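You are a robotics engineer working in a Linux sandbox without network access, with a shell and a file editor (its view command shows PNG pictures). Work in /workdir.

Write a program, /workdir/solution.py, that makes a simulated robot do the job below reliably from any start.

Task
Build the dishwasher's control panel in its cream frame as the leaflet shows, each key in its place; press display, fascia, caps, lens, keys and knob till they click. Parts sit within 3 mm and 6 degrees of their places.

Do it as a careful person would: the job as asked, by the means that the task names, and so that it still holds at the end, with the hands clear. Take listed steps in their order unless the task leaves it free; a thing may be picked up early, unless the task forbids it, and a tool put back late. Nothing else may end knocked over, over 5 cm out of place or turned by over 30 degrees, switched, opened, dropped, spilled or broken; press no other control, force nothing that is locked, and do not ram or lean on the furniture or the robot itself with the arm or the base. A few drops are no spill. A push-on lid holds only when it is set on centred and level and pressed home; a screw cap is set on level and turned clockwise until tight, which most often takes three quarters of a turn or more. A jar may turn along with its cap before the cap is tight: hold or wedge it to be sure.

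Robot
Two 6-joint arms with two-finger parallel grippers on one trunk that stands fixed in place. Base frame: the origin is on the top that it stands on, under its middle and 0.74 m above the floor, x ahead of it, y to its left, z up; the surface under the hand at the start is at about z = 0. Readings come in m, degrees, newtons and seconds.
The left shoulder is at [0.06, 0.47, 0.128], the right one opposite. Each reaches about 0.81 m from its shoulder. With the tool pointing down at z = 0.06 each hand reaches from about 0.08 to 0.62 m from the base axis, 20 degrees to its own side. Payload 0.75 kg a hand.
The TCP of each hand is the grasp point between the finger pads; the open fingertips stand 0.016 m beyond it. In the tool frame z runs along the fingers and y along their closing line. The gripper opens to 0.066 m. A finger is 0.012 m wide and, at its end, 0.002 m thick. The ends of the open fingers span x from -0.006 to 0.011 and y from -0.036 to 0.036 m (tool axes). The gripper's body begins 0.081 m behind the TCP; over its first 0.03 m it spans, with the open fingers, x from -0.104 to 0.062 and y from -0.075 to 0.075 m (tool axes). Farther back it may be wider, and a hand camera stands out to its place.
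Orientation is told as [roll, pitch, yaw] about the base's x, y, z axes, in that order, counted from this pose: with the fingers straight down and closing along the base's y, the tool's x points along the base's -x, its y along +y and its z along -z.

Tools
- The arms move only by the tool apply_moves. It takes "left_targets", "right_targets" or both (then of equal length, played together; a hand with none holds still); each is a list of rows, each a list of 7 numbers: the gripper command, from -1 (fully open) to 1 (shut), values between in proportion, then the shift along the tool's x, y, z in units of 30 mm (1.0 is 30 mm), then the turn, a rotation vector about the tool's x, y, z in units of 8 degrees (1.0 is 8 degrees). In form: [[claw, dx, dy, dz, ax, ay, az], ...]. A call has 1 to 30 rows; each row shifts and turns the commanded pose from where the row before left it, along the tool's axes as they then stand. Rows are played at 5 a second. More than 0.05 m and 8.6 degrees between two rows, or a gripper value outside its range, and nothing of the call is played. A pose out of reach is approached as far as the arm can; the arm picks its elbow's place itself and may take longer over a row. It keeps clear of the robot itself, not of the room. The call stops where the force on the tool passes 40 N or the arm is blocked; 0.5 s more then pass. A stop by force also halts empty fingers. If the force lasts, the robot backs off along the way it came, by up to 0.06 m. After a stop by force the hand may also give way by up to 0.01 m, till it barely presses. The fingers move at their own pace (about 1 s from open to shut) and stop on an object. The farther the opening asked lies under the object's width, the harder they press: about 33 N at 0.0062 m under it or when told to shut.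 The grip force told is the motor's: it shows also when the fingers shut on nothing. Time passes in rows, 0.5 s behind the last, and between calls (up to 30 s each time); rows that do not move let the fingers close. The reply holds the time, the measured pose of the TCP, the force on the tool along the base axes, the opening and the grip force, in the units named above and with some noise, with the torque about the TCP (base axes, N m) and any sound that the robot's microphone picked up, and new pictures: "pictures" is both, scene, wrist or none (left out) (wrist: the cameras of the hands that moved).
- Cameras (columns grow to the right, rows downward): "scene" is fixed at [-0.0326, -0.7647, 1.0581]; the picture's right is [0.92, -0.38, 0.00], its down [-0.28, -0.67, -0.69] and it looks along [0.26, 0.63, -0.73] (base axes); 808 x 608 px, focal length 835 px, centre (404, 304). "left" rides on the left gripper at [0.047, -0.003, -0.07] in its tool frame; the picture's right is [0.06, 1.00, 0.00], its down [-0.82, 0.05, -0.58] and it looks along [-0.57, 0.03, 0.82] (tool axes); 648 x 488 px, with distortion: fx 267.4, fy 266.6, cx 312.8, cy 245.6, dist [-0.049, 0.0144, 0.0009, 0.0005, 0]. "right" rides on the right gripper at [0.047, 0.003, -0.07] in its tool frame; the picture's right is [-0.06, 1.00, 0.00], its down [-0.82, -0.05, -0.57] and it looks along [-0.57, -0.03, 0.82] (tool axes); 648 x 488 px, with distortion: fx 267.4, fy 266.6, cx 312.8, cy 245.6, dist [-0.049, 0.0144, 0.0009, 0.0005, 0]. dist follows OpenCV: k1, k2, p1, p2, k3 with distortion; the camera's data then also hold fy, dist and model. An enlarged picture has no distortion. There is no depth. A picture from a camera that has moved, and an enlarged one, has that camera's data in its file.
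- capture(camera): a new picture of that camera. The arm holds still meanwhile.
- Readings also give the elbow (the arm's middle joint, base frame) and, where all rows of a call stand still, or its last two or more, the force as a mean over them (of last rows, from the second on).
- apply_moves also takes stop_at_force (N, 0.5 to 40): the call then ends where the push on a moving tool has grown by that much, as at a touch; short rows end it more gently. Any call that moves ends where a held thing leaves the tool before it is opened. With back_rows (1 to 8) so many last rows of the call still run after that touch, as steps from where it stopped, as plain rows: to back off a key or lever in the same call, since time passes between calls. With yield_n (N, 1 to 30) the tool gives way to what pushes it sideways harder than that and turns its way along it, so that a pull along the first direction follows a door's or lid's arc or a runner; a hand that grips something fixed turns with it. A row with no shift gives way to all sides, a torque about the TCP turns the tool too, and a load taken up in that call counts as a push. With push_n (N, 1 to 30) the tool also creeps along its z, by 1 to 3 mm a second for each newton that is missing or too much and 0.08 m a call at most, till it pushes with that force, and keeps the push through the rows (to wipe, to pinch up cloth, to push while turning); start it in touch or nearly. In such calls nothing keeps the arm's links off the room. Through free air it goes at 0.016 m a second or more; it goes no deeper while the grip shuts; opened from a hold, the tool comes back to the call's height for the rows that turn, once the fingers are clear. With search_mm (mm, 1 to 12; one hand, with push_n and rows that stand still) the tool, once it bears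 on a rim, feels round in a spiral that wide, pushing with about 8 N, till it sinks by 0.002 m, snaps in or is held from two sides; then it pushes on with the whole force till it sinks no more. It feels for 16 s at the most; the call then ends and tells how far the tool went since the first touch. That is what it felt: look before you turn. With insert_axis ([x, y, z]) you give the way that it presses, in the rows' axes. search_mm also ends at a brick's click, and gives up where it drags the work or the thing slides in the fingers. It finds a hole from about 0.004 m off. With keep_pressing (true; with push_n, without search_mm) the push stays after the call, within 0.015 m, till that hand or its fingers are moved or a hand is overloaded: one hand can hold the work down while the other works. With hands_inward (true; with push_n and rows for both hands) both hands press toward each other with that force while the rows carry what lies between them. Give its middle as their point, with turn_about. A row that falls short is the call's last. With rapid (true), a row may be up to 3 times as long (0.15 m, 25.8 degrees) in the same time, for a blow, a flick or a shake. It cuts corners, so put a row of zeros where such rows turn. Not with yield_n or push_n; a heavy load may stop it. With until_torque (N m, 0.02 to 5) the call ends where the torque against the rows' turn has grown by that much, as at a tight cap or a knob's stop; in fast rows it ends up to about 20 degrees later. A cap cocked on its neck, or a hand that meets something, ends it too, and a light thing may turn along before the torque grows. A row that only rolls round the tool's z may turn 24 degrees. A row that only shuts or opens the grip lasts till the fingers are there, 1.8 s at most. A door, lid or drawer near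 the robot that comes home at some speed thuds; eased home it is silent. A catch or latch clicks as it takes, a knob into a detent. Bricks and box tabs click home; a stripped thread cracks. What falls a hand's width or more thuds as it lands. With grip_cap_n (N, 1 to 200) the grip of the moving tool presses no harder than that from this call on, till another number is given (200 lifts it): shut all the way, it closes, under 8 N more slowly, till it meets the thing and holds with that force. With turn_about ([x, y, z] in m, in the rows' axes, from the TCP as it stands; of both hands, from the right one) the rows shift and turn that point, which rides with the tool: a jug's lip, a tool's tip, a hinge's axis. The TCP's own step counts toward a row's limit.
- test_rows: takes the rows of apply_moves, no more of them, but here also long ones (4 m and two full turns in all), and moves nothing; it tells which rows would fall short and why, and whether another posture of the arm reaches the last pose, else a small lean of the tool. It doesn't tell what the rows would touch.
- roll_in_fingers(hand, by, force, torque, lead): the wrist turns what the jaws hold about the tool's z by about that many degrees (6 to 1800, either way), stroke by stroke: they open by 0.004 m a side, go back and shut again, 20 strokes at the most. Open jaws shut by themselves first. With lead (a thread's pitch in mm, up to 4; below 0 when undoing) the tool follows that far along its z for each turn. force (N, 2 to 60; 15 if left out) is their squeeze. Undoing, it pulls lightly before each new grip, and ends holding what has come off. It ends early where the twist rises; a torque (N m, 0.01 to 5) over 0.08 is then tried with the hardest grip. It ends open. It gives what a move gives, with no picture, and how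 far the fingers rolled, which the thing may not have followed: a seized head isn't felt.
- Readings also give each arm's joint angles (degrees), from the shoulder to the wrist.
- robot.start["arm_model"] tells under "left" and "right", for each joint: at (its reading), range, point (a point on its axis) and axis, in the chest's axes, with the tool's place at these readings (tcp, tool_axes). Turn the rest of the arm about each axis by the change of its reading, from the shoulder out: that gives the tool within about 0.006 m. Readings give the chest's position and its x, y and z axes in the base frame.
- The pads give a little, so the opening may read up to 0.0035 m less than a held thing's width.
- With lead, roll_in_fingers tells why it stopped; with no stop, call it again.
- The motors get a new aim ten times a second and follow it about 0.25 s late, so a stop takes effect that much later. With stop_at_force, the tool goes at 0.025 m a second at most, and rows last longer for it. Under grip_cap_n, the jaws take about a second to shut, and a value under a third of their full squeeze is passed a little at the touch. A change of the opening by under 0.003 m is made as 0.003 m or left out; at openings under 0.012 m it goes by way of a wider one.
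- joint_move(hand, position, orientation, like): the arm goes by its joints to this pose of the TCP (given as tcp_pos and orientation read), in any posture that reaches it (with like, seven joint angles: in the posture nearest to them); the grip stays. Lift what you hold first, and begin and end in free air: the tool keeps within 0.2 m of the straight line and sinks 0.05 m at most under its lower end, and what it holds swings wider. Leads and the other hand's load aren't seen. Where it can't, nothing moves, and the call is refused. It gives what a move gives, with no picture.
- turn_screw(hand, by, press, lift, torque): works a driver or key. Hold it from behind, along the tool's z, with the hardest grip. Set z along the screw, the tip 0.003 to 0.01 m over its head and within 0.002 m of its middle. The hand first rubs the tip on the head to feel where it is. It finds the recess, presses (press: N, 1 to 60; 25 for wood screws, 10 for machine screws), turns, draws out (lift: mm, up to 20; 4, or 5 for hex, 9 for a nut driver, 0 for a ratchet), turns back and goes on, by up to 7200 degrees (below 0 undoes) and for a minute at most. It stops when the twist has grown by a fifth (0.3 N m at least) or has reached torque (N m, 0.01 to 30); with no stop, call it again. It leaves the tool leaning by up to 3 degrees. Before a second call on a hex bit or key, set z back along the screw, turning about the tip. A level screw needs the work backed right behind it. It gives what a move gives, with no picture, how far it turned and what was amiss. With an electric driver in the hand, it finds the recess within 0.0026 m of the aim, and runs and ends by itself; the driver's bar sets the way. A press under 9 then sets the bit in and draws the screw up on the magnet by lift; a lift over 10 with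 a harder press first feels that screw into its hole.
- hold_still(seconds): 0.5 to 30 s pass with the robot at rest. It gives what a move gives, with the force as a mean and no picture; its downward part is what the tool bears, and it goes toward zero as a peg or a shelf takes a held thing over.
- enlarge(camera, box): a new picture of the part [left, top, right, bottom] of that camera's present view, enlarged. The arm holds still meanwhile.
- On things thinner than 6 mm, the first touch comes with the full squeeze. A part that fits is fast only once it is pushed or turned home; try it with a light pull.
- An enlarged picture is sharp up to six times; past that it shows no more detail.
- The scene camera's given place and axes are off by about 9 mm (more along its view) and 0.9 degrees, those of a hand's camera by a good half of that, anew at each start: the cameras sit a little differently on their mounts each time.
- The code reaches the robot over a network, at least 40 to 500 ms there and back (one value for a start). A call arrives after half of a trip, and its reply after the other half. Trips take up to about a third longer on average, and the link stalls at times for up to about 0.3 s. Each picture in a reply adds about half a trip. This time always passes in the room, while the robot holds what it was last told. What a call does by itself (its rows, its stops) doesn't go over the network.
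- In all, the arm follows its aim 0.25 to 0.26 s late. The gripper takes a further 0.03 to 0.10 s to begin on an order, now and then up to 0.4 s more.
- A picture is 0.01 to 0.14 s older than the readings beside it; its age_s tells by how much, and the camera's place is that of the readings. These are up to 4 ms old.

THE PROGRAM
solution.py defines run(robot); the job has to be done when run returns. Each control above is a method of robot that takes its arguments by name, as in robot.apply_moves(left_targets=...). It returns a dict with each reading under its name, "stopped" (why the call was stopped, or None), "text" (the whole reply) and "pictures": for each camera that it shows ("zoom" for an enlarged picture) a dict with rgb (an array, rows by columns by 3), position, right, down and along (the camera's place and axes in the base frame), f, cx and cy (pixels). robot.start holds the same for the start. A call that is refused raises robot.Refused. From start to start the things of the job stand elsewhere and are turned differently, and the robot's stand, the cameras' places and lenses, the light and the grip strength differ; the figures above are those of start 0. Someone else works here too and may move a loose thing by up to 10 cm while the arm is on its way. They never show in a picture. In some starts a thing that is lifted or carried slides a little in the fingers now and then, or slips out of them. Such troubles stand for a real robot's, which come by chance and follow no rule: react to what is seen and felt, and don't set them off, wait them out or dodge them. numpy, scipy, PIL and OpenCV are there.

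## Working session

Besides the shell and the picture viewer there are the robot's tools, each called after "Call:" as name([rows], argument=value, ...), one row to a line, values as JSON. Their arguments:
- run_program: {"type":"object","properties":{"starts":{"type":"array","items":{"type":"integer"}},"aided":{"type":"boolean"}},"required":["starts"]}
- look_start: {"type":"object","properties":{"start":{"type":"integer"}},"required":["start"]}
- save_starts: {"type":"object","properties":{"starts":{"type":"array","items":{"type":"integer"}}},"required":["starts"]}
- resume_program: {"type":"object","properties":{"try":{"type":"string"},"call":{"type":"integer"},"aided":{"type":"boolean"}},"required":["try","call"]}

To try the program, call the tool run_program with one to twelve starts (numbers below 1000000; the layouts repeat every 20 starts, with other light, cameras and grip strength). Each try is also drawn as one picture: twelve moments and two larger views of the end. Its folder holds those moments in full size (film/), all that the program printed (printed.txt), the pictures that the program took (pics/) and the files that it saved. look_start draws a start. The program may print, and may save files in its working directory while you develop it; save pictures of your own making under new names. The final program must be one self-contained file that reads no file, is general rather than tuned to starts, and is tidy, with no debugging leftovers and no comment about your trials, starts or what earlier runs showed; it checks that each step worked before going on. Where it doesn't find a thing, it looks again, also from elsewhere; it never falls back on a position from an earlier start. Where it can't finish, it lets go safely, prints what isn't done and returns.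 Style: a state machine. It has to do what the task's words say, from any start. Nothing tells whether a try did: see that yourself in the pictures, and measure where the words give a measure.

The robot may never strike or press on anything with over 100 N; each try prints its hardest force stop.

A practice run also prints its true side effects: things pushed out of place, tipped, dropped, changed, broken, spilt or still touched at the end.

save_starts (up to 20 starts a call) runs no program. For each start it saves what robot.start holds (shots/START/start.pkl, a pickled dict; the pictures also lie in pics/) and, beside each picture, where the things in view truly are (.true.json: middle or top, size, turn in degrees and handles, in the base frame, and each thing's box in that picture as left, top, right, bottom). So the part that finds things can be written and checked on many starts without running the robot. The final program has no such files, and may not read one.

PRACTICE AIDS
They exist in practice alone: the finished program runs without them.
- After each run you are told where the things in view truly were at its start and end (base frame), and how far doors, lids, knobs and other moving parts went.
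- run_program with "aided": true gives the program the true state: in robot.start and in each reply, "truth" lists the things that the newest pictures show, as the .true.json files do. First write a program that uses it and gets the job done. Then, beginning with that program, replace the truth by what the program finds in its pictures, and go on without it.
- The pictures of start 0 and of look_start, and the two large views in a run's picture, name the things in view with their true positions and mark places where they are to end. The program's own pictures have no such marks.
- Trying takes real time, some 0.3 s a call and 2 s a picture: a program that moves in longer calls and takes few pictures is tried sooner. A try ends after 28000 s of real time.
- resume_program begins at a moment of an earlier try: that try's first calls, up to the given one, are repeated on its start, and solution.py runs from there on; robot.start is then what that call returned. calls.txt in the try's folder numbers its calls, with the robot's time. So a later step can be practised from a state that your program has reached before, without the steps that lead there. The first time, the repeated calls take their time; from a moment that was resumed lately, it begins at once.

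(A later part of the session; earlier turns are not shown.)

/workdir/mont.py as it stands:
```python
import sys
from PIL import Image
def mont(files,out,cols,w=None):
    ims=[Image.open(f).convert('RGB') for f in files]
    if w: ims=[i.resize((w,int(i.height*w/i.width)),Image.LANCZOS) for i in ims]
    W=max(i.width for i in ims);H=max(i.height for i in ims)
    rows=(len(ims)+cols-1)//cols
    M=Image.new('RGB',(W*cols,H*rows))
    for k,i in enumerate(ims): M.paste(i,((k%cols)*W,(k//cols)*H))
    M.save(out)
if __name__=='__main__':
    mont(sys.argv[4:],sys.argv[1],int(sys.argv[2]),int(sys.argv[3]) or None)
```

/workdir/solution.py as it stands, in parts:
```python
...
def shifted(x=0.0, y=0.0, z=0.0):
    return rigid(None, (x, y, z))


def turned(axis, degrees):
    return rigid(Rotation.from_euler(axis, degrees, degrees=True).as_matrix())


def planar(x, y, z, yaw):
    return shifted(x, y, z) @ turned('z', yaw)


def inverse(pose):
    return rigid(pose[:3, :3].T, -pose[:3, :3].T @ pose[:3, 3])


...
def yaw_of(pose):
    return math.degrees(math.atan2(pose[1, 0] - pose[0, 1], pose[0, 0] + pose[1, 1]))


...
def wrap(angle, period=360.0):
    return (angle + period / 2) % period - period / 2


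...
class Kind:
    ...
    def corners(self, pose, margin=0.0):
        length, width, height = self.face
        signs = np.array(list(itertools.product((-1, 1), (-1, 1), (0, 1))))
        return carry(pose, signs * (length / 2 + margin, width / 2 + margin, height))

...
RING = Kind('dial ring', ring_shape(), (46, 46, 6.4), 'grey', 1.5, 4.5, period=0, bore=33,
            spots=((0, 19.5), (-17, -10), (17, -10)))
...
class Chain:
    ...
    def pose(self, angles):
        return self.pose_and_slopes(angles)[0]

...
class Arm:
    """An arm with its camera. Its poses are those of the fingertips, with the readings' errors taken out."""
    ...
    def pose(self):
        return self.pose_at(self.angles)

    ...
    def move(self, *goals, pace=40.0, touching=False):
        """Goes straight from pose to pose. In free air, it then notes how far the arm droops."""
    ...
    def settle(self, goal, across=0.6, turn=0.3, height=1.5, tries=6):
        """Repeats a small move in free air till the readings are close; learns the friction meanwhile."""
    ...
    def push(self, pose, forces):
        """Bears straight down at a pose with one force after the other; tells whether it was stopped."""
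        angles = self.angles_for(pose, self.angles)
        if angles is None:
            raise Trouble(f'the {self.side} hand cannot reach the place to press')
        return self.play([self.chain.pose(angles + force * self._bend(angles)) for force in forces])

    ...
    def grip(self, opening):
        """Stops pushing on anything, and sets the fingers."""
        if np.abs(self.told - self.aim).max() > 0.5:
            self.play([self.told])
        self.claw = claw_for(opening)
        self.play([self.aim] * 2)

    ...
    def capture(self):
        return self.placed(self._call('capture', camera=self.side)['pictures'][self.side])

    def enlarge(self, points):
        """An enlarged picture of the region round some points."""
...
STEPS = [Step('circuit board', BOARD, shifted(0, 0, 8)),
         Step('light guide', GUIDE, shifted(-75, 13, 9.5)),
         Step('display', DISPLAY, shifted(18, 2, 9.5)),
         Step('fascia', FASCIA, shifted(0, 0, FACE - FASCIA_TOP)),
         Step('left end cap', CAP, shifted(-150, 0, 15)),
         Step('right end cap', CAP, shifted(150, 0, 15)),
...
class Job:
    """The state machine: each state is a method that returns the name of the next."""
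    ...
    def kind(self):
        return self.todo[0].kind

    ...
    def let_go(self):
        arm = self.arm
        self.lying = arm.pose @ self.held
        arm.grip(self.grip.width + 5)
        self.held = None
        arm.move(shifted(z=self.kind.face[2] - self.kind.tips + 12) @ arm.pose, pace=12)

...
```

```bash
cd /workdir && wc -l runs/037_start347/calls.txt && tail -95 runs/037_start347/calls.txt | cut -c1-200; grep -n "RING\|KNOB" src/c_models.py; sed -n 1,199p src/c_models.py | sed -n 60,199p
```

```text
600 runs/037_start347/calls.txt
506 986.7 s apply_moves
507 988.9 s apply_moves
508 990.7 s apply_moves
509 992.3 s apply_moves
510 992.6 s capture
511 993.0 s enlarge
512 995.2 s apply_moves
513 996.8 s apply_moves
514 998.4 s apply_moves
515 1000.2 s apply_moves
516 1001.6 s apply_moves
517 1003.4 s apply_moves
518 1005.6 s apply_moves
519 1008.3 s apply_moves
520 1011.8 s apply_moves
521 1012.0 s enlarge
522 1013.9 s apply_moves
523 1015.6 s apply_moves
524 1017.6 s apply_moves
525 1019.2 s apply_moves
526 1020.8 s apply_moves
527 1024.2 s apply_moves
528 1024.5 s capture
529 1025.0 s enlarge
530 1028.2 s apply_moves
531 1028.5 s capture
532 1029.0 s enlarge
533 1031.4 s apply_moves
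534 1031.7 s capture
535 1032.2 s enlarge
536 1034.3 s apply_moves
537 1035.9 s apply_moves
538 1037.5 s apply_moves
539 1039.1 s apply_moves
540 1040.7 s apply_moves
541 1042.7 s apply_moves
542 1048.8 s apply_moves
543 1050.4 s apply_moves
544 1051.3 s apply_moves
545 1052.8 s apply_moves
546 1054.6 s apply_moves
547 1056.2 s apply_moves
548 1056.5 s capture
549 1056.9 s enlarge
550 1059.1 s apply_moves
551 1060.7 s apply_moves
552 1062.7 s apply_moves
553 1064.1 s apply_moves
554 1065.9 s apply_moves
555 1067.5 s apply_moves
556 1069.1 s apply_moves
557 1070.7 s apply_moves
558 1072.5 s apply_moves
559 1073.9 s apply_moves
560 1075.7 s apply_moves
561 1077.3 s apply_moves
562 1078.9 s apply_moves
563 1080.9 s apply_moves
564 1082.3 s apply_moves
565 1084.3 s apply_moves
566 1086.8 s apply_moves
567 1090.0 s apply_moves
568 1090.3 s enlarge
569 1092.1 s apply_moves
570 1094.5 s apply_moves
571 1096.3 s apply_moves
572 1097.9 s apply_moves
573 1099.5 s apply_moves
574 1100.9 s apply_moves
575 1105.4 s apply_moves
576 1105.7 s capture
577 1106.1 s enlarge
578 1109.3 s apply_moves
579 1109.6 s capture
580 1110.0 s enlarge
581 1112.2 s apply_moves
582 1112.4 s capture
583 1112.9 s enlarge
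584 1115.1 s apply_moves
585 1116.7 s apply_moves
586 1118.9 s apply_moves
587 1119.9 s apply_moves
588 1121.3 s apply_moves
589 1123.1 s apply_moves
590 1124.7 s apply_moves
591 1125.0 s capture
592 1125.5 s enlarge
593 1127.7 s apply_moves
594 1129.4 s apply_moves
595 1131.2 s apply_moves
596 1132.6 s apply_moves
597 1134.4 s apply_moves
598 1136.2 s apply_moves
599 1138.4 s apply_moves
600 1142.4 s apply_moves
174:RING = Kind('dial ring', ring_shape(), (46, 46, 6.4), 'grey', 1.5, 4.5, period=0, bore=33,
176:KNOB = Kind('knob', knob_shape(), (36, 36, 18), 'grey', 8.0, 8.0, period=0, press=14)
    shape, top = Shape(), FASCIA_TOP
    shape.block(0, 0, 279, 58, top - 7, top)
    shape.boxes.clear()
    for low, length, width in ((top - 9, 56, 22), (top - 7, 67, 31)):
        high = top - 7 if low < top - 7 else top
        for a, b in ((-139.5, 18 - length / 2), (18 + length / 2, 139.5)):
            shape.solid((a + b) / 2, 0, b - a, 58, low, high)
        for a, b in ((-29, 2 - width / 2), (2 + width / 2, 29)):
            shape.solid(0, (a + b) / 2, 279, b - a, low, high)
        shape.rectangle(18, 2, length, width, high)
    for x in KEY_PLACES:
        shape.rectangle(x, KEY_ROW, 21, 15, top)
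    for x in (-115, -88.4, -61.6, -35):
        shape.circle(x, 13, 1.95, top + 0.4)
    shape.circle(SHAFT, 0, 15.8, top + 4.5)
    shape.circle(SHAFT, 0, 4.85, top + 4.5)
    shape.drum(SHAFT, 0, 15.8, top, top + 4.5)
    return shape


def block_shape(length, width, bottom, top, rounding=0.0):
    shape = Shape(1.0)
    shape.block(0, 0, length, width, bottom, top, rounding)
    return shape


def guide_shape():
    """Only its short ends tell where it lies lengthwise, so they get nearly as many points as its sides."""
    shape = Shape(2.0, fewest=24)
    shape.block(0, 0, 96, 9, 0, 8)
    for x in (-40, -13.3, 13.3, 40):
        shape.drum(x, 0, 2.5, 8, 12)
    return shape


def key_shape():
    shape = block_shape(20, 14, 5, 14, 1.8)
    shape.block(0, 0, 20, 14, 1, 7, 0.01)
    shape.solid(0, 0, 20, 10.4, 1, 12.2)
    shape.solid(0, 0, 16.4, 14, 1, 12.2)
    return shape


def cap_shape():
    """Polished: its sides mirror the mat, and a gleam runs along each upper edge."""
    shape = block_shape(20, 58, 7.5, 17, 2.1)
    for i in (-1, 1):
        shape.line((i * 9.79, -26.5, 15.76), (i * 9.79, 26.5, 15.76), faces=[(i, 0, 0)] * 2)
    return shape


def ring_shape():
    """Its upper edges are bevelled; which border of a bevel shows best depends on what lies behind it."""
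    shape = Shape(1.0)
    for radius, side in (23, 1), (16.4, -1):
        shape.circle(0, 0, radius - 0.6 * side, 6.2)
        shape.circle(0, 0, radius, 5.6, side)
    return shape


def knob_shape():
    shape = Shape(1.0)
    shape.circle(0, 0, 15.7, 18)
    shape.circle(0, 0, 17.1, 16.4)
    shape.circle(0, 0, 17.8, 0, side=1)
    shape.drum(0, 0, 15.6, 0, 18)
    shape.drum(0, 0, 17.0, 0, 16.3)
    return shape


@dataclass(frozen=True, eq=False)
class Kind:
    name: str
    shape: Shape
    face: tuple             # length, width and height of what shows from above
    colour: str
    tips: float = 0.0       # the fingertips' height over its foot when it is held
    entry: float = 0.0      # how far over its seat it meets the rim of its hole
    period: float = 180.0   # the turn after which it is the same again; 0 if it is round
    rest: float = 0.0       # its foot's height over the mat where it is laid out
    bore: float = 0.0       # the width of the hole in its face
    press: float = 0.0      # a first force to press it home with; 0 if it does not click
    spots: tuple = ((0, 0),)    # where on its face to press or feel it
    brim: float = 0.0       # how much sooner than at its entry it may graze a neighbour
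    tint: str = ''          # its colour over the dark panel, if that shows through it
    cover: float = 0.3      # the share of its face that must have its colour
    halo: float = 1.0       # the share of its surroundings that may have its colour; more is a bit of the panel

    def corners(self, pose, margin=0.0):
        length, width, height = self.face
        signs = np.array(list(itertools.product((-1, 1), (-1, 1), (0, 1))))
        return carry(pose, signs * (length / 2 + margin, width / 2 + margin, height))

    def depths(self, x, y):
        """How far inside its face points lie."""
        length, width, _ = self.face
        if self.period:
            return np.minimum(length / 2 - np.abs(x), width / 2 - np.abs(y))
        radius = np.hypot(x, y)
        return np.minimum(width / 2 - radius, radius - self.bore / 2 if self.bore else np.inf)


FRAME = Kind('frame', frame_shape(), (320, 58, 22), 'light')
BOARD = Kind('circuit board', board_shape(), (270, 46, 1.5), 'green', -3.0, 6.0, period=360, rest=8,
             spots=((-103.5, KEY_ROW), (18, 2)))
GUIDE = Kind('light guide', guide_shape(), (96, 9, 8), 'light', 3.5, 4.0, spots=((-26.7, 0), (26.7, 0)))
DISPLAY = Kind('display', block_shape(56, 22, 1.0, 11.2), (56, 22, 11.2), 'dim', 5.5, 4.0, press=16)
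FASCIA = Kind('fascia', fascia_shape(), (279, 58, FASCIA_TOP), 'grey', 8.0, 6.0, period=360, press=24,
              spots=((-25, 4),))
CAP = Kind('end cap', cap_shape(), (20, 58, 17), 'grey', 9.5, 7.0, press=16, brim=2.7, cover=0.8, halo=0.45)
LENS = Kind('lens', block_shape(66, 30, 0, 9), (66, 30, 9), 'amber', 4.5, 7.0, press=16, tint='red')
POWER_KEY, OPTION_KEY, START_KEY = (
    Kind(name, key_shape(), (20, 14, 14), colour, 8.0, 7.0, press=12, halo=0.25)
    for name, colour in (('power key', 'red'), ('option key', 'light'), ('start key', 'green')))
RING = Kind('dial ring', ring_shape(), (46, 46, 6.4), 'grey', 1.5, 4.5, period=0, bore=33,
            spots=((0, 19.5), (-17, -10), (17, -10)))
KNOB = Kind('knob', knob_shape(), (36, 36, 18), 'grey', 8.0, 8.0, period=0, press=14)


def finger_corners(opening, side):
    """A finger's outline in the hand's camera, from the middle of the tips, far edge first."""
    y = opening / 2 - 0.1
    corners = [(-16, y + 3.06, -30), (-5.1, y, 0), (5.1, y, 0), (5.1, y + 1.2, 0), (9.4, y + 12.1, -23)]
    return np.array(corners) * (1, side, 1)


def finger_shape(opening):
    shape = Shape(1.0)
    for side in (-1, 1):
        corners = finger_corners(opening, side)
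        for k in (0, 1, 3):
            shape.line(corners[k], corners[k + 1])
    return shape


def finger_shadow(opening, side):
    """A polygon that covers a whole finger as the hand's camera sees it."""
    corners = finger_corners(opening, side)
    root, out = corners[1] + 3 * (corners[0] - corners[1]), (0, 300 * side, 0)
    return np.vstack([root, corners[1:], corners[-1] + out, root + out])
```

```bash
cd /workdir && cat src/e_arm.py
```

```text
# ---------------------------------------------------------------- an arm

TIPS = shifted(3.6, 0, 16.0)    # the middle of the fingertips, from the TCP
WIDE_OPEN = 66.0
MAT_HEIGHT = 22.0
TRAVEL = MAT_HEIGHT + 72        # the height at which empty fingertips clear everything
ROW_UNITS = np.array([30, 30, 30, 8, 8, 8])
STIFFNESS = np.array([80, 270, 250, 55, 90, 30])    # of the joints, in N m a radian


class Trouble(Exception):
    """Something has not worked; the remedy is the state to go on with."""

    def __init__(self, reason, remedy='recover'):
        super().__init__(reason)
        self.remedy = remedy


def hand(x, y, z, heading, lean=0.0):
    """Fingertips that point down, leaning toward the heading; the camera is behind them."""
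    return planar(x, y, z, heading) @ turned('y', -lean) @ DOWN


def claw_for(opening):
    return float(np.clip(1 - 2 * opening / WIDE_OPEN, -1, 1))


class Arm:
    """An arm with its camera. Its poses are those of the fingertips, with the readings' errors taken out."""

    def __init__(self, robot, side):
        self.robot, self.side = robot, side
        start = robot.start
        chest = rigid(np.array(start['chest axes']).T, 1000 * np.array(start['chest position']))
        self.chain = Chain(start['arm_model'][side], chest)
        self.angles = self.chain.home
        self._read(start)
        self.aim = self.told        # the commanded pose, less the arm's droop
        self.claw = -1.0
        self.friction = np.array([0.08, 0.62, 0.3, 0.08, 0.06, 0.05])    # how far each joint trails its aim
        self.heading = np.zeros(6)  # which way each joint went last
        self.clicked = False
        data = start['pictures'][side]
        self.lens = data['f'], np.array([data['cx'], data['cy']]), np.array(data['rgb'].shape[1::-1])
        self.shoulder = self.chain.points[1]
        self.told_mount = inverse(self.told) @ Picture(start['pictures'][side]).pose
        self.set_errors(np.zeros(15))

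    def set_errors(self, errors):
        """Takes the errors of the arm's foot (4 values), its joints (5) and the camera's mount (6)."""
        self.errors = errors
        self.foot = planar(*errors[:4])
        self.offsets = np.r_[0, errors[4:9]]
        self.mount = inverse(TIPS) @ self.told_mount @ pose_of(errors[9:])

    def pose_at(self, angles):
        return self.foot @ self.chain.pose(angles + self.offsets) @ TIPS

    @property
    def pose(self):
        return self.pose_at(self.angles)

    def angles_for(self, pose, near=None):
        """The joint readings that put the fingertips at a pose; None where it is out of reach."""
        goal = inverse(self.foot) @ pose @ inverse(TIPS)
        if near is None:
            near = self.chain.home.copy()
            home, slopes = self.chain.pose_and_slopes(near)
            near[5] += yaw_of(inverse(home) @ goal) * (slopes[3:, 5] @ home[:3, 2])
        angles = self.chain.solve(goal, near)
        if angles is None:
            return None
        angles = angles - self.offsets
        angles[5] = wrap(angles[5])
        low, high = self.chain.limits.T
        return angles if ((angles > low + 2) & (angles < high - 2)).all() else None

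    def reaches(self, pose, bend=40):
        """Whether a pose can be had with the elbow still well bent."""
        angles = self.angles_for(pose)
        return angles is not None and angles[2] > bend

    def drawn_in(self, pose):
        """A pose to look from, moved toward the shoulder till it is within reach."""
        for _ in range(40):
            if self.reaches(pose):
                break
            pose = shifted(*10 * unit((self.shoulder - pose[:3, 3])[:2])) @ pose
        return pose

    # ---- calls

    def _read(self, reply):
        turn = Rotation.from_euler('xyz', reply[self.side + '_orientation'], degrees=True).as_matrix()
        self.told = rigid(turn, 1000 * np.array(reply[self.side + '_tcp_pos'])) @ DOWN
        listed = np.array(reply[self.side + '_joint angles'])[JOINTS]
        angles = self.chain.solve(self.told, listed)
        self.angles = listed if angles is None else angles
        self.opening = 1000 * reply[self.side + '_opening']
        self.force = np.array(reply[self.side + '_force'])
        self.stopped = reply['stopped']

    def _call(self, control, **arguments):
        try:
            reply = getattr(self.robot, control)(**arguments)
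        except self.robot.Refused as refusal:
            self.aim = self.told
            raise Trouble(f'a call was refused ({refusal})') from None
        self.clicked |= bool(re.search('heard:.*(snap|click)', reply['text']))
        return reply

    def play(self, aims):
        """Commands the TCP through poses; tells whether it was stopped on the way."""
        rows = []
        for aim in aims:
            twist = twist_of(inverse(self.aim) @ aim)
            count = int(max(np.linalg.norm(twist[:3]) / 49, np.linalg.norm(twist[3:]) / 8.5)) + 1
            part = pose_of(twist / count)
            for step in [part] * (count - 1) + [inverse(np.linalg.matrix_power(part, count - 1)) @ pose_of(twist)]:
                rows.append([self.claw] + (twist_of(step) / ROW_UNITS).tolist())
            self.aim = aim
        for first in range(0, len(rows), 30):
            self._read(self._call('apply_moves', **{self.side + '_targets': rows[first:first + 30]}))
            if self.stopped:
                self.aim = self.told
                return True
        return False

    # ---- moves

    def _way(self, start, angles, goal, pace):
        """Joint angles along a straight way."""
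        end = self.angles_for(goal)
        if end is None:
            raise Trouble(f'the {self.side} hand cannot reach {np.round(goal[:3, 3])}')
        shift = goal[:3, 3] - start[:3, 3]
        swing = np.linalg.norm(self.chain.pose_and_slopes(angles)[1][3:] @ (end - angles))
        count = int(max(np.linalg.norm(shift) / pace, swing / 7.5)) + 1
        way = []
        for share in np.arange(1, count) / count:
            near = angles + share * (end - angles)
            between = self.angles_for(rigid(self.pose_at(near)[:3, :3], start[:3, 3] + share * shift), near)
            way.append(near if between is None else between)
        return way + [end]

    def _led(self, way):
        """Aims that lead each joint along a way by its friction, and leave them slack at the end."""
        aims, self.heading = [], np.zeros(6)
        for before, angles in zip(way, way[1:] + way[-1:]):
            self.heading = np.where(np.abs(angles - before) > 0.03, np.sign(angles - before), self.heading)
            aims.append(angles + self.heading * self.friction)
        return aims + way[-1:]

    def _bend(self, angles):
        """How far each joint's aim must lie beyond it for the fingertips to push down with a newton."""
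        pose, slopes = self.chain.pose_and_slopes(angles)
        rise = slopes[2] + np.cross(np.radians(slopes[3:].T), (pose @ TIPS - pose)[:3, 3])[:, 2]
        return -np.degrees(np.degrees(rise) / 1000 / STIFFNESS)

    def move(self, *goals, pace=40.0, touching=False):
        """Goes straight from pose to pose. In free air, it then notes how far the arm droops."""
        start, way = self.pose, [self.angles]
        for goal in goals:
            way += self._way(start, way[-1], goal, pace)
            way.append(way[-1])
            start = goal
        if self.play([self.chain.pose(angles) for angles in self._led(way)]):
            raise Trouble(self.stopped.split(';')[0])
        if touching:
            return
        x, y, z = (self.told - self.aim)[:3, 3]
        if math.hypot(x, y, max(z, 0)) > 22:
            self.play([self.told])
            raise Trouble('something is in the way of the hand')
        self.aim = self.told

    def travel(self, goal, opening=WIDE_OPEN):
        """Takes the empty hand to a pose by a way that clears everything; the fingers move only up there."""
        for margin in 10, 16, 16:
            if self.pose[2, 3] < TRAVEL - margin:
                self.move(self.drawn_in(at_height(self.pose, TRAVEL)))
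        self.claw = claw_for(opening)
        above = [self.drawn_in(at_height(goal, TRAVEL))] if goal[2, 3] < TRAVEL - 3 else []
        self.move(*above, goal)

    def look_from(self, pose):
        self.travel(self.drawn_in(pose))
        return self.capture()

    def park(self):
        x, y, _ = self.shoulder
        self.travel(hand(x + 240, y, 200, 0))

    def settle(self, goal, across=0.6, turn=0.3, height=1.5, tries=6):
        """Repeats a small move in free air till the readings are close; learns the friction meanwhile."""
        borne, angles, short = self.force[2], self.angles_for(goal), 0
        for _ in range(tries):
            miss = twist_of(inverse(rigid(None, goal[:3, 3])) @ self.pose @ inverse(rigid(goal[:3, :3])))
            close = np.hypot(*miss[:2]) < across and abs(miss[2]) < height and abs(miss[5]) < turn
            if close or self.force[2] > borne + 8 or short > 12:
                break
            before = self.heading
            self.move(goal)
            short += (self.pose - goal)[2, 3]
            overshoot = (self.angles - angles) * self.heading * (before * self.heading < 0)
            self.friction = np.maximum(self.friction - np.clip(0.05 * overshoot, -0.02, 0.02), 0)

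    def push(self, pose, forces):
        """Bears straight down at a pose with one force after the other; tells whether it was stopped."""
        angles = self.angles_for(pose, self.angles)
        if angles is None:
            raise Trouble(f'the {self.side} hand cannot reach the place to press')
        return self.play([self.chain.pose(angles + force * self._bend(angles)) for force in forces])

    def rub(self, pose, radius, force):
        """Bears down lightly and circles round a pose, wider and then narrower again."""
        turns = np.linspace(0, 1, 25)[1:]
        circle = radius * np.minimum(2.5 * turns, 1) * np.minimum(6 - 6 * turns, 1) * np.exp(6j * np.pi * turns)
        way = [self.angles_for(shifted(c.real, c.imag) @ pose, self.angles) for c in circle]
        way = [self.angles] + [angles for angles in way if angles is not None]
        if self.play([self.chain.pose(angles + force * self._bend(self.angles)) for angles in self._led(way)]):
            raise Trouble(self.stopped.split(';')[0])

    def grip(self, opening):
        """Stops pushing on anything, and sets the fingers."""
        if np.abs(self.told - self.aim).max() > 0.5:
            self.play([self.told])
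        self.claw = claw_for(opening)
        self.play([self.aim] * 2)

    def release(self):
        """Lets go of whatever the fingers may have shut on."""
        if self.claw == 1 and self.opening > 2:
            self.grip(self.opening + 5)

    # ---- pictures

    def placed(self, data):
        picture = Picture(data)
        picture.pose = self.pose @ self.mount
        view = inverse(self.mount)
        for side in (-1, 1):
            picture.blank(clip_ahead(carry(view, finger_shadow(self.opening, side))))
        return picture

    def capture(self):
        return self.placed(self._call('capture', camera=self.side)['pictures'][self.side])

    def enlarge(self, points):
        """An enlarged picture of the region round some points."""
        focal, centre, size = self.lens
        ahead = carry(inverse(self.pose @ self.mount), points)
        pixels = centre + focal * ahead[:, :2] / np.maximum(ahead[:, 2:], 10)
        low, high = np.clip([pixels.min(0), pixels.max(0)], 0, size)
        half = size / 2 * np.clip(((high - low) / size).max(), 0.25, 1)
        middle = np.clip((low + high) / 2, half, size - half)
        box = np.r_[middle - half, middle + half].astype(int).tolist()
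        return self.placed(self._call('enlarge', camera=self.side, box=box)['pictures']['zoom'])


def clip_ahead(polygon, near=5.0):
    """The part of a polygon that lies in front of the camera."""
    kept = []
    for a, b in zip(np.roll(polygon, 1, 0), polygon):
        if (a[2] > near) != (b[2] > near):
            kept.append(a + (b - a) * (near - a[2]) / (b[2] - a[2]))
        if b[2] > near:
            kept.append(b)
    return np.array(kept)
```

```bash
cd /workdir && cat > probe_spin.py <<'E'
def run(robot):
    for cam in ('left','right','scene'):
        r=robot.capture(camera=cam)
        for t in r.get('truth',[]):
            if t['name'] in ('dial ring','programme knob'): print(cam,t['name'],t['centre'],t['yaw'],{k:v for k,v in t.items() if 'tilt' in k})
    print(r['left_tcp_pos'],r['left_orientation'],r['left_opening'],r['right_tcp_pos'],r['right_orientation'],r['right_opening'])
E
cp probe_spin.py solution.py
```

```text
(no output)
```

Call:
resume_program(try="037_start347", call=541, aided=true)

```text
start 347: the program crashed; ended at 1044 s after 3 calls; force stops 0; side effects: cp ring is still touched; picture: runs/039_start347/film.png
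truly, at the start (base frame, m): circuit board middle [0.408, 0.305, 0.05], turned -90.0 degrees; light guide middle [0.323, 0.43, 0.028], turned -90.0 degrees; dial ring middle [0.485, -0.115, 0.025], turned -90.0 degrees; display module middle [0.323, 0.32, 0.028], turned -90.0 degrees; panel fascia middle [0.408, -0.135, 0.032], turned -90.0 degrees; end cap middle [0.408, 0.48, 0.031], turned -90.0 degrees; end cap middle [0.408, -0.31, 0.031], turned -90.0 degrees; display lens middle [0.481, 0.385, 0.027], turned -90.0 degrees; power key middle [0.323, -0.27, 0.029], turned -90.0 degrees; option key middle [0.323, -0.12, 0.029], turned -90.0 degrees; option key middle [0.323, -0.22, 0.029], turned -90.0 degrees; option key middle [0.323, -0.32, 0.029], turned -90.0 degrees; start key middle [0.323, -0.17, 0.029], turned -90.0 degrees; programme knob middle [0.485, -0.205, 0.031], turned -90.0 degrees; panel frame middle [0.278, 0.085, 0.033], turned -90.0 degrees; panel kit board middle [0.363, 0.085, 0.016], turned -90.0 degrees
truly, at the end (base frame, m): circuit board middle [0.278, 0.084, 0.05], turned -90.0 degrees; dial ring middle [0.278, -0.026, 0.062], turned -77.0 degrees; panel fascia middle [0.278, 0.085, 0.049], turned -90.0 degrees; end cap middle [0.278, 0.235, 0.046], turned -90.0 degrees; end cap middle [0.278, -0.066, 0.046], turned -90.0 degrees; display lens middle [0.28, 0.067, 0.052], turned -90.0 degrees; power key middle [0.269, 0.204, 0.054], turned -90.0 degrees; option key middle [0.269, 0.173, 0.054], turned -90.0 degrees; option key middle [0.269, 0.147, 0.054], turned -90.0 degrees; option key middle [0.269, 0.121, 0.054], turned -90.0 degrees; start key middle [0.269, 0.015, 0.054], turned -90.0 degrees; programme knob middle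 [0.485, -0.205, 0.031], turned -90.0 degrees; panel frame middle [0.278, 0.085, 0.033], turned -90.0 degrees; panel kit board middle [0.363, 0.085, 0.016], turned -90.0 degrees; panel leaflet middle [0.645, 0.104, 0.133], turned -89.0 degrees
left dial ring [0.278, -0.026, 0.062] -77.0 {'tilt': 0}
left programme knob [0.485, -0.205, 0.031] -90.0 {'tilt': 0}
right dial ring [0.278, -0.026, 0.062] -77.0 {'tilt': 0}
right programme knob [0.485, -0.205, 0.031] -90.0 {'tilt': 0}
scene dial ring [0.278, -0.026, 0.062] -77.0 {'tilt': 0}
scene programme knob [0.485, -0.205, 0.031] -90.0 {'tilt': 0}
Traceback (most recent call last):
  File "solution.py", line 6, in run
    print(r['left_tcp_pos'],r['left_orientation'],r['left_opening'],r['right_tcp_pos'],r['right_orientation'],r['right_opening'])
          ~^^^^^^^^^^^^^^^^
KeyError: 'left_tcp_pos'
```

```bash
cd /workdir && cat > probe_spin.py <<'E'
def run(robot):
    r=robot.start
    print({k:v for k,v in r.items() if k.startswith('right_') or k in('clock','stopped')})
    print(r['text'][:600])
    for cam in ('right',):
        r=robot.capture(camera=cam)
        for t in r.get('truth',[]):
            if t['name'] in ('dial ring','programme knob'): print(cam,t['name'],t['centre'],t['yaw'],{k:v for k,v in t.items() if 'tilt' in k})
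E
cp probe_spin.py solution.py; ls runs/037_start347/pics | tail -40
```

```text
562_right.json
562_right.png
563_zoom.json
563_zoom.png
573_zoom.json
573_zoom.png
580_right.json
580_right.png
581_zoom.json
581_zoom.png
583_right.json
583_right.png
584_zoom.json
584_zoom.png
587_right.json
587_right.png
588_zoom.json
588_zoom.png
601_right.json
601_right.png
602_zoom.json
602_zoom.png
622_zoom.json
622_zoom.png
630_right.json
630_right.png
631_zoom.json
631_zoom.png
633_right.json
633_right.png
634_zoom.json
634_zoom.png
636_right.json
636_right.png
637_zoom.json
637_zoom.png
645_right.json
645_right.png
646_zoom.json
646_zoom.png
```

Call:
resume_program(try="037_start347", call=526, aided=true)

```text
start 347: the program ran to its end; ended at 1021 s after 1 calls; force stops 0; side effects: cp ring is still touched; picture: runs/040_start347/film.png
truly, at the start (base frame, m): circuit board middle [0.408, 0.305, 0.05], turned -90.0 degrees; light guide middle [0.323, 0.43, 0.028], turned -90.0 degrees; dial ring middle [0.485, -0.115, 0.025], turned -90.0 degrees; display module middle [0.323, 0.32, 0.028], turned -90.0 degrees; panel fascia middle [0.408, -0.135, 0.032], turned -90.0 degrees; end cap middle [0.408, 0.48, 0.031], turned -90.0 degrees; end cap middle [0.408, -0.31, 0.031], turned -90.0 degrees; display lens middle [0.481, 0.385, 0.027], turned -90.0 degrees; power key middle [0.323, -0.27, 0.029], turned -90.0 degrees; option key middle [0.323, -0.12, 0.029], turned -90.0 degrees; option key middle [0.323, -0.22, 0.029], turned -90.0 degrees; option key middle [0.323, -0.32, 0.029], turned -90.0 degrees; start key middle [0.323, -0.17, 0.029], turned -90.0 degrees; programme knob middle [0.485, -0.205, 0.031], turned -90.0 degrees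; panel frame middle [0.278, 0.085, 0.033], turned -90.0 degrees; panel kit board middle [0.363, 0.085, 0.016], turned -90.0 degrees
truly, at the end (base frame, m): circuit board middle [0.278, 0.084, 0.05], turned -90.0 degrees; light guide middle [0.291, 0.159, 0.037], turned -90.0 degrees; dial ring middle [0.485, -0.115, 0.025], turned -90.0 degrees; display module middle [0.28, 0.066, 0.037], turned -90.0 degrees; panel fascia middle [0.278, 0.085, 0.049], turned -90.0 degrees; end cap middle [0.278, 0.235, 0.046], turned -90.0 degrees; end cap middle [0.278, -0.066, 0.046], turned -90.0 degrees; display lens middle [0.28, 0.067, 0.052], turned -90.0 degrees; power key middle [0.269, 0.204, 0.054], turned -90.0 degrees; option key middle [0.269, 0.173, 0.054], turned -90.0 degrees; option key middle [0.269, 0.147, 0.054], turned -90.0 degrees; option key middle [0.269, 0.121, 0.054], turned -90.0 degrees; start key middle [0.269, 0.015, 0.054], turned -90.0 degrees; programme knob middle [0.485, -0.205, 0.031], turned -90.0 degrees; panel kit board middle [0.363, 0.085, 0.016], turned -90.0 degrees; panel leaflet middle [0.645, 0.104, 0.133], turned -89.0 degrees
{'stopped': None, 'clock': 1020.8, 'right_tcp_pos': [0.4855, -0.1137, 0.0396], 'right_orientation': [1.3, -1.3, 88.8], 'right_force': [6.1, 4.9, 1.3], 'right_mean force': [6.37, 5.03, 0.99], 'right_ft_torque': [-0.07, 0.16, 0.02], 'right_opening': 0.0449, 'right_gripper_force': 33.2, 'right_joint angles': [39.3, 47.0, 0.0, 52.7, 1.8, 80.6, -49.8], 'right_elbow': [0.2608, -0.3047, 0.2891]}
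clock: 1020.8
left_tcp_pos: [0.3035, 0.4737, 0.2121]
left_orientation: [1.2, -0.9, 0.1]
left_force: [-0.5, -0.1, -0.5]
left_mean force: [-0.3, -0.16, -0.05]
left_ft_torque: [-0.03, -0.03, -0.01]
left_opening: 0.066
left_gripper_force: 0.0
left_joint angles: [0.1, -22.4, 0.0, 115.5, -1.2, 86.0, 0.2]
left_elbow: [0.0009, 0.47, 0.4281]
right_tcp_pos: [0.4855, -0.1137, 0.0396]
right_orientation: [1.3, -1.3, 88.8]
right_force: [6.1, 4.9, 1.3]
right_mean force: [6.37, 5.03, 0.99]
right_ft_torque: [-0.07, 0.16, 0.02]
right_opening: 0.0449
right_gripper_force: 33.2
right_joint angles: [39.3, 47.0, 0.0
right dial ring [0.485, -0.115, 0.025] -90.0 {'tilt': 0}
right programme knob [0.485, -0.205, 0.031] -90.0 {'tilt': 0}
```

Call:
resume_program(try="037_start347", call=527, aided=true)

```text
start 347: the program ran to its end; ended at 1025 s after 1 calls; force stops 0; side effects: cp ring is still touched; picture: runs/041_start347/film.png
truly, at the start (base frame, m): circuit board middle [0.408, 0.305, 0.05], turned -90.0 degrees; light guide middle [0.323, 0.43, 0.028], turned -90.0 degrees; dial ring middle [0.485, -0.115, 0.025], turned -90.0 degrees; display module middle [0.323, 0.32, 0.028], turned -90.0 degrees; panel fascia middle [0.408, -0.135, 0.032], turned -90.0 degrees; end cap middle [0.408, 0.48, 0.031], turned -90.0 degrees; end cap middle [0.408, -0.31, 0.031], turned -90.0 degrees; display lens middle [0.481, 0.385, 0.027], turned -90.0 degrees; power key middle [0.323, -0.27, 0.029], turned -90.0 degrees; option key middle [0.323, -0.12, 0.029], turned -90.0 degrees; option key middle [0.323, -0.22, 0.029], turned -90.0 degrees; option key middle [0.323, -0.32, 0.029], turned -90.0 degrees; start key middle [0.323, -0.17, 0.029], turned -90.0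 degrees; programme knob middle [0.485, -0.205, 0.031], turned -90.0 degrees; panel frame middle [0.278, 0.085, 0.033], turned -90.0 degrees; panel kit board middle [0.363, 0.085, 0.016], turned -90.0 degrees
truly, at the end (base frame, m): circuit board middle [0.278, 0.084, 0.05], turned -90.0 degrees; dial ring middle [0.341, -0.026, 0.07], turned -90.0 degrees; panel fascia middle [0.278, 0.085, 0.049], turned -90.0 degrees; end cap middle [0.278, 0.235, 0.046], turned -90.0 degrees; end cap middle [0.278, -0.066, 0.046], turned -90.0 degrees; display lens middle [0.28, 0.067, 0.052], turned -90.0 degrees; power key middle [0.269, 0.204, 0.054], turned -90.0 degrees; option key middle [0.269, 0.173, 0.054], turned -90.0 degrees; option key middle [0.269, 0.147, 0.054], turned -90.0 degrees; option key middle [0.269, 0.121, 0.054], turned -90.0 degrees; start key middle [0.269, 0.015, 0.054], turned -90.0 degrees; programme knob middle [0.485, -0.205, 0.031], turned -90.0 degrees; panel kit board middle [0.363, 0.085, 0.016], turned -90.0 degrees; panel frame middle [0.278, 0.085, 0.033], turned -90.0 degrees; panel leaflet middle [0.645, 0.104, 0.133], turned -89.0 degrees
{'stopped': None, 'clock': 1024.2, 'right_tcp_pos': [0.3404, -0.0249, 0.0846], 'right_orientation': [1.4, -0.4, 89.1], 'right_force': [2.1, 3.9, -0.2], 'right_ft_torque': [-0.06, 0.02, 0.01], 'right_opening': 0.0449, 'right_gripper_force': 33.2, 'right_joint angles': [57.3, 37.8, 0.0, 60.7, 1.4, 81.9, -32.1], 'right_elbow': [0.1849, -0.2759, 0.3291]}
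clock: 1024.2
left_tcp_pos: [0.3035, 0.4737, 0.2121]
left_orientation: [1.2, -0.9, 0.1]
left_force: [-0.5, -0.1, -0.5]
left_ft_torque: [-0.02, -0.01, 0.0]
left_opening: 0.066
left_gripper_force: 0.1
left_joint angles: [0.1, -22.4, 0.0, 115.5, -1.2, 86.0, 0.2]
left_elbow: [0.0009, 0.4699, 0.4279]
right_tcp_pos: [0.3404, -0.0249, 0.0846]
right_orientation: [1.4, -0.4, 89.1]
right_force: [2.1, 3.9, -0.2]
right_ft_torque: [-0.06, 0.02, 0.01]
right_opening: 0.0449
right_gripper_force: 33.2
right_joint angles: [57.3, 37.8, 0.0, 60.7, 1.4, 81.9, -32.1]
right_elbow: [0.1849, -0.2759, 0.3291]
right joi
right dial ring [0.341, -0.026, 0.07] -90.0 {'tilt': 0}
right programme knob [0.485, -0.205, 0.031] -90.0 {'tilt': 0}
```

Call:
resume_program(try="037_start347", call=540, aided=true)

```text
start 347: the program ran to its end; ended at 1041 s after 1 calls; force stops 0; side effects: cp ring is still touched; picture: runs/042_start347/film.png
truly, at the start (base frame, m): circuit board middle [0.408, 0.305, 0.05], turned -90.0 degrees; light guide middle [0.323, 0.43, 0.028], turned -90.0 degrees; dial ring middle [0.485, -0.115, 0.025], turned -90.0 degrees; display module middle [0.323, 0.32, 0.028], turned -90.0 degrees; panel fascia middle [0.408, -0.135, 0.032], turned -90.0 degrees; end cap middle [0.408, 0.48, 0.031], turned -90.0 degrees; end cap middle [0.408, -0.31, 0.031], turned -90.0 degrees; display lens middle [0.481, 0.385, 0.027], turned -90.0 degrees; power key middle [0.323, -0.27, 0.029], turned -90.0 degrees; option key middle [0.323, -0.12, 0.029], turned -90.0 degrees; option key middle [0.323, -0.22, 0.029], turned -90.0 degrees; option key middle [0.323, -0.32, 0.029], turned -90.0 degrees; start key middle [0.323, -0.17, 0.029], turned -90.0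 degrees; programme knob middle [0.485, -0.205, 0.031], turned -90.0 degrees; panel frame middle [0.278, 0.085, 0.033], turned -90.0 degrees; panel kit board middle [0.363, 0.085, 0.016], turned -90.0 degrees
truly, at the end (base frame, m): circuit board middle [0.278, 0.084, 0.05], turned -90.0 degrees; dial ring middle [0.278, -0.026, 0.065], turned -90.0 degrees; panel fascia middle [0.278, 0.085, 0.049], turned -90.0 degrees; end cap middle [0.278, 0.235, 0.046], turned -90.0 degrees; end cap middle [0.278, -0.066, 0.046], turned -90.0 degrees; display lens middle [0.28, 0.067, 0.052], turned -90.0 degrees; power key middle [0.269, 0.204, 0.054], turned -90.0 degrees; option key middle [0.269, 0.173, 0.054], turned -90.0 degrees; option key middle [0.269, 0.147, 0.054], turned -90.0 degrees; option key middle [0.269, 0.121, 0.054], turned -90.0 degrees; start key middle [0.269, 0.015, 0.054], turned -90.0 degrees; programme knob middle [0.485, -0.205, 0.031], turned -90.0 degrees; panel frame middle [0.278, 0.085, 0.033], turned -90.0 degrees; panel kit board middle [0.363, 0.085, 0.016], turned -90.0 degrees; panel leaflet middle [0.645, 0.104, 0.133], turned -89.0 degrees
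{'stopped': None, 'clock': 1040.7, 'right_tcp_pos': [0.2778, -0.025, 0.079], 'right_orientation': [1.8, -0.4, 88.5], 'right_force': [3.6, 7.3, 0.3], 'right_ft_torque': [-0.13, 0.1, 0.02], 'right_opening': 0.0449, 'right_gripper_force': 33.2, 'right_joint angles': [63.2, 31.3, 0.0, 73.2, 1.8, 76.0, -25.8], 'right_elbow': [0.1529, -0.2859, 0.3541]}
clock: 1040.7
left_tcp_pos: [0.3036, 0.4737, 0.2121]
left_orientation: [1.2, -0.9, 0.1]
left_force: [-0.4, 0.0, -0.5]
left_ft_torque: [-0.02, -0.01, 0.0]
left_opening: 0.066
left_gripper_force: 0.1
left_joint angles: [0.1, -22.4, 0.0, 115.5, -1.2, 86.0, 0.2]
left_elbow: [0.0009, 0.4699, 0.4279]
right_tcp_pos: [0.2778, -0.025, 0.079]
right_orientation: [1.8, -0.4, 88.5]
right_force: [3.6, 7.3, 0.3]
right_ft_torque: [-0.13, 0.1, 0.02]
right_opening: 0.0449
right_gripper_force: 33.2
right_joint angles: [63.2, 31.3, 0.0, 73.2, 1.8, 76.0, -25.8]
right_elbow: [0.1529, -0.2859, 0.3541]
right joints a
right dial ring [0.278, -0.026, 0.065] -90.0 {'tilt': 0}
right programme knob [0.485, -0.205, 0.031] -90.0 {'tilt': 0}
```

```bash
cd /workdir; P=runs/037_start347/pics; python3 mont.py /tmp/ring347.png 3 520 $P/573_zoom.png $P/581_zoom.png $P/584_zoom.png $P/588_zoom.png $P/602_zoom.png $P/646_zoom.png; ls runs/039_start347/pics runs/04[012]_start347/pics | tail -20
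```

```text
runs/039_start347/pics:
596_left.json
596_left.png
597_right.json
597_right.png
598_scene.json
598_scene.png

runs/040_start347/pics:
580_right.json
580_right.png

runs/041_start347/pics:
582_right.json
582_right.png

runs/042_start347/pics:
596_right.json
596_right.png
```

View /tmp/ring347.png

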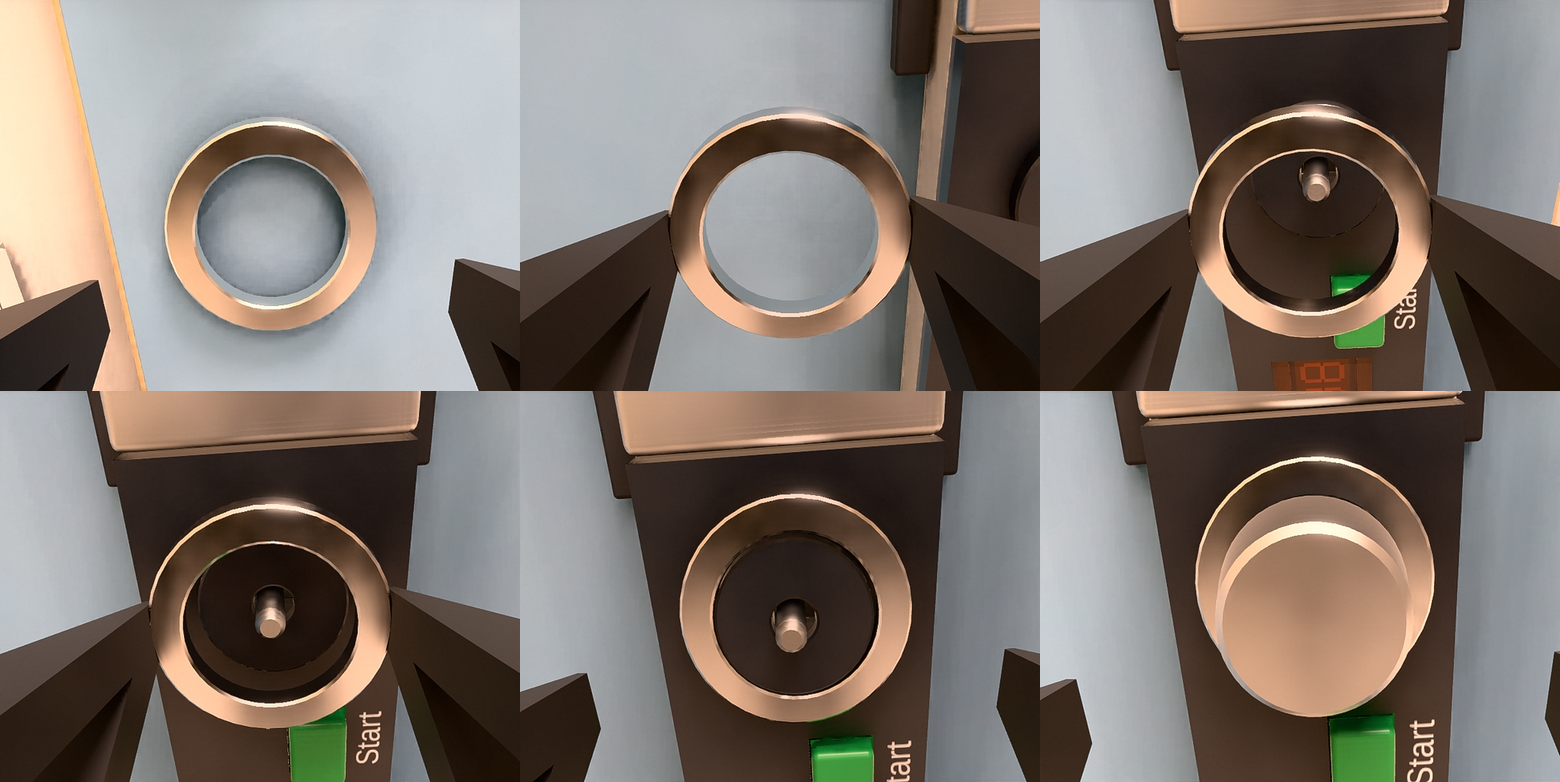

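```bash
cd /workdir && cat > exp_spin2.py <<'E'

# ======================= experiment: at which hand angle does a round part stay put in the fingers when it is nudged?
NAME={'dial ring':'dial ring','knob':'programme knob'}
OUT=open('spin.txt','w'); TR=[None]
_c=Arm._call
def _call(a,control,**k):
    r=_c(a,control,**k)
    if r.get('truth') and r.get('pictures'): TR[0]=r['truth']
    return r
Arm._call=_call
def tyaw(J):
    J.arm.enlarge(J.kind.corners(J.arm.pose@J.held,15))
    t=[t for t in TR[0] if t['name']==NAME[J.kind.name]]
    return (t[0]['yaw']+90,t[0].get('tilt')) if t else (float('nan'),0)
def bring(J):
    a=J.arm; base=a.pose@J.held; H=inverse(J.held); spin=tyaw(J)[0]
    base=planar(*base[:3,3],yaw_of(J.seat))
    offs=(0,11,4,15,7.5,19,0,-11,-4,-15,-7.5,-19) if J.kind is RING else (0,7.5,4,11,15,19,22.5,0,-7.5,-4,-11,-15,-19,-22.5)
    for off in offs:
        try:
            a.grip(J.grip.width+8)
            P=base@turned('z',spin+off)
            a.move(shifted(z=1)@P@H,pace=8); a.settle(P@H,1.8,0.7,0.8,tries=3)
            a.grip(0); o0=a.opening
            hy=lambda: wrap(yaw_of(inverse(J.seat)@a.pose@J.held))
            s0,t0=tyaw(J); r0=hy()-s0
            for lean in 5,-5,0:
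                Q=P@turned('y',lean)
                a.move(shifted(z=7)@Q@H,pace=10); a.move(Q@H,pace=3,touching=True); a.push(Q@H,[4,7,9,9])
            a.move(P@H,touching=True)
            spin,t1=tyaw(J); r1=hy()-spin
            print(J.kind.name[-4:],'want',off,'rel %.1f -> %.1f'%(r0,r1),'open %.1f -> %.1f'%(o0,a.opening),'tilt',t0,t1,file=OUT,flush=True)
            if abs(spin)>25: spin=wrap(spin,90) if False else spin
        except Trouble as t: print(J.kind.name,off,t,file=OUT,flush=True)
    J.let_go()
    J.todo.pop(0); J.lying=None; J.troubles=0
    return 'find' if J.todo else 'park'
Job.bring=bring
Job.set_down=bring
def run(robot):
    J=Job(robot); J.todo=STEPS[-2:]; J.run()
E
cat bak/final_036.py exp_spin2.py > solution.py; python3 -m py_compile solution.py
```

```text
(no output)
```

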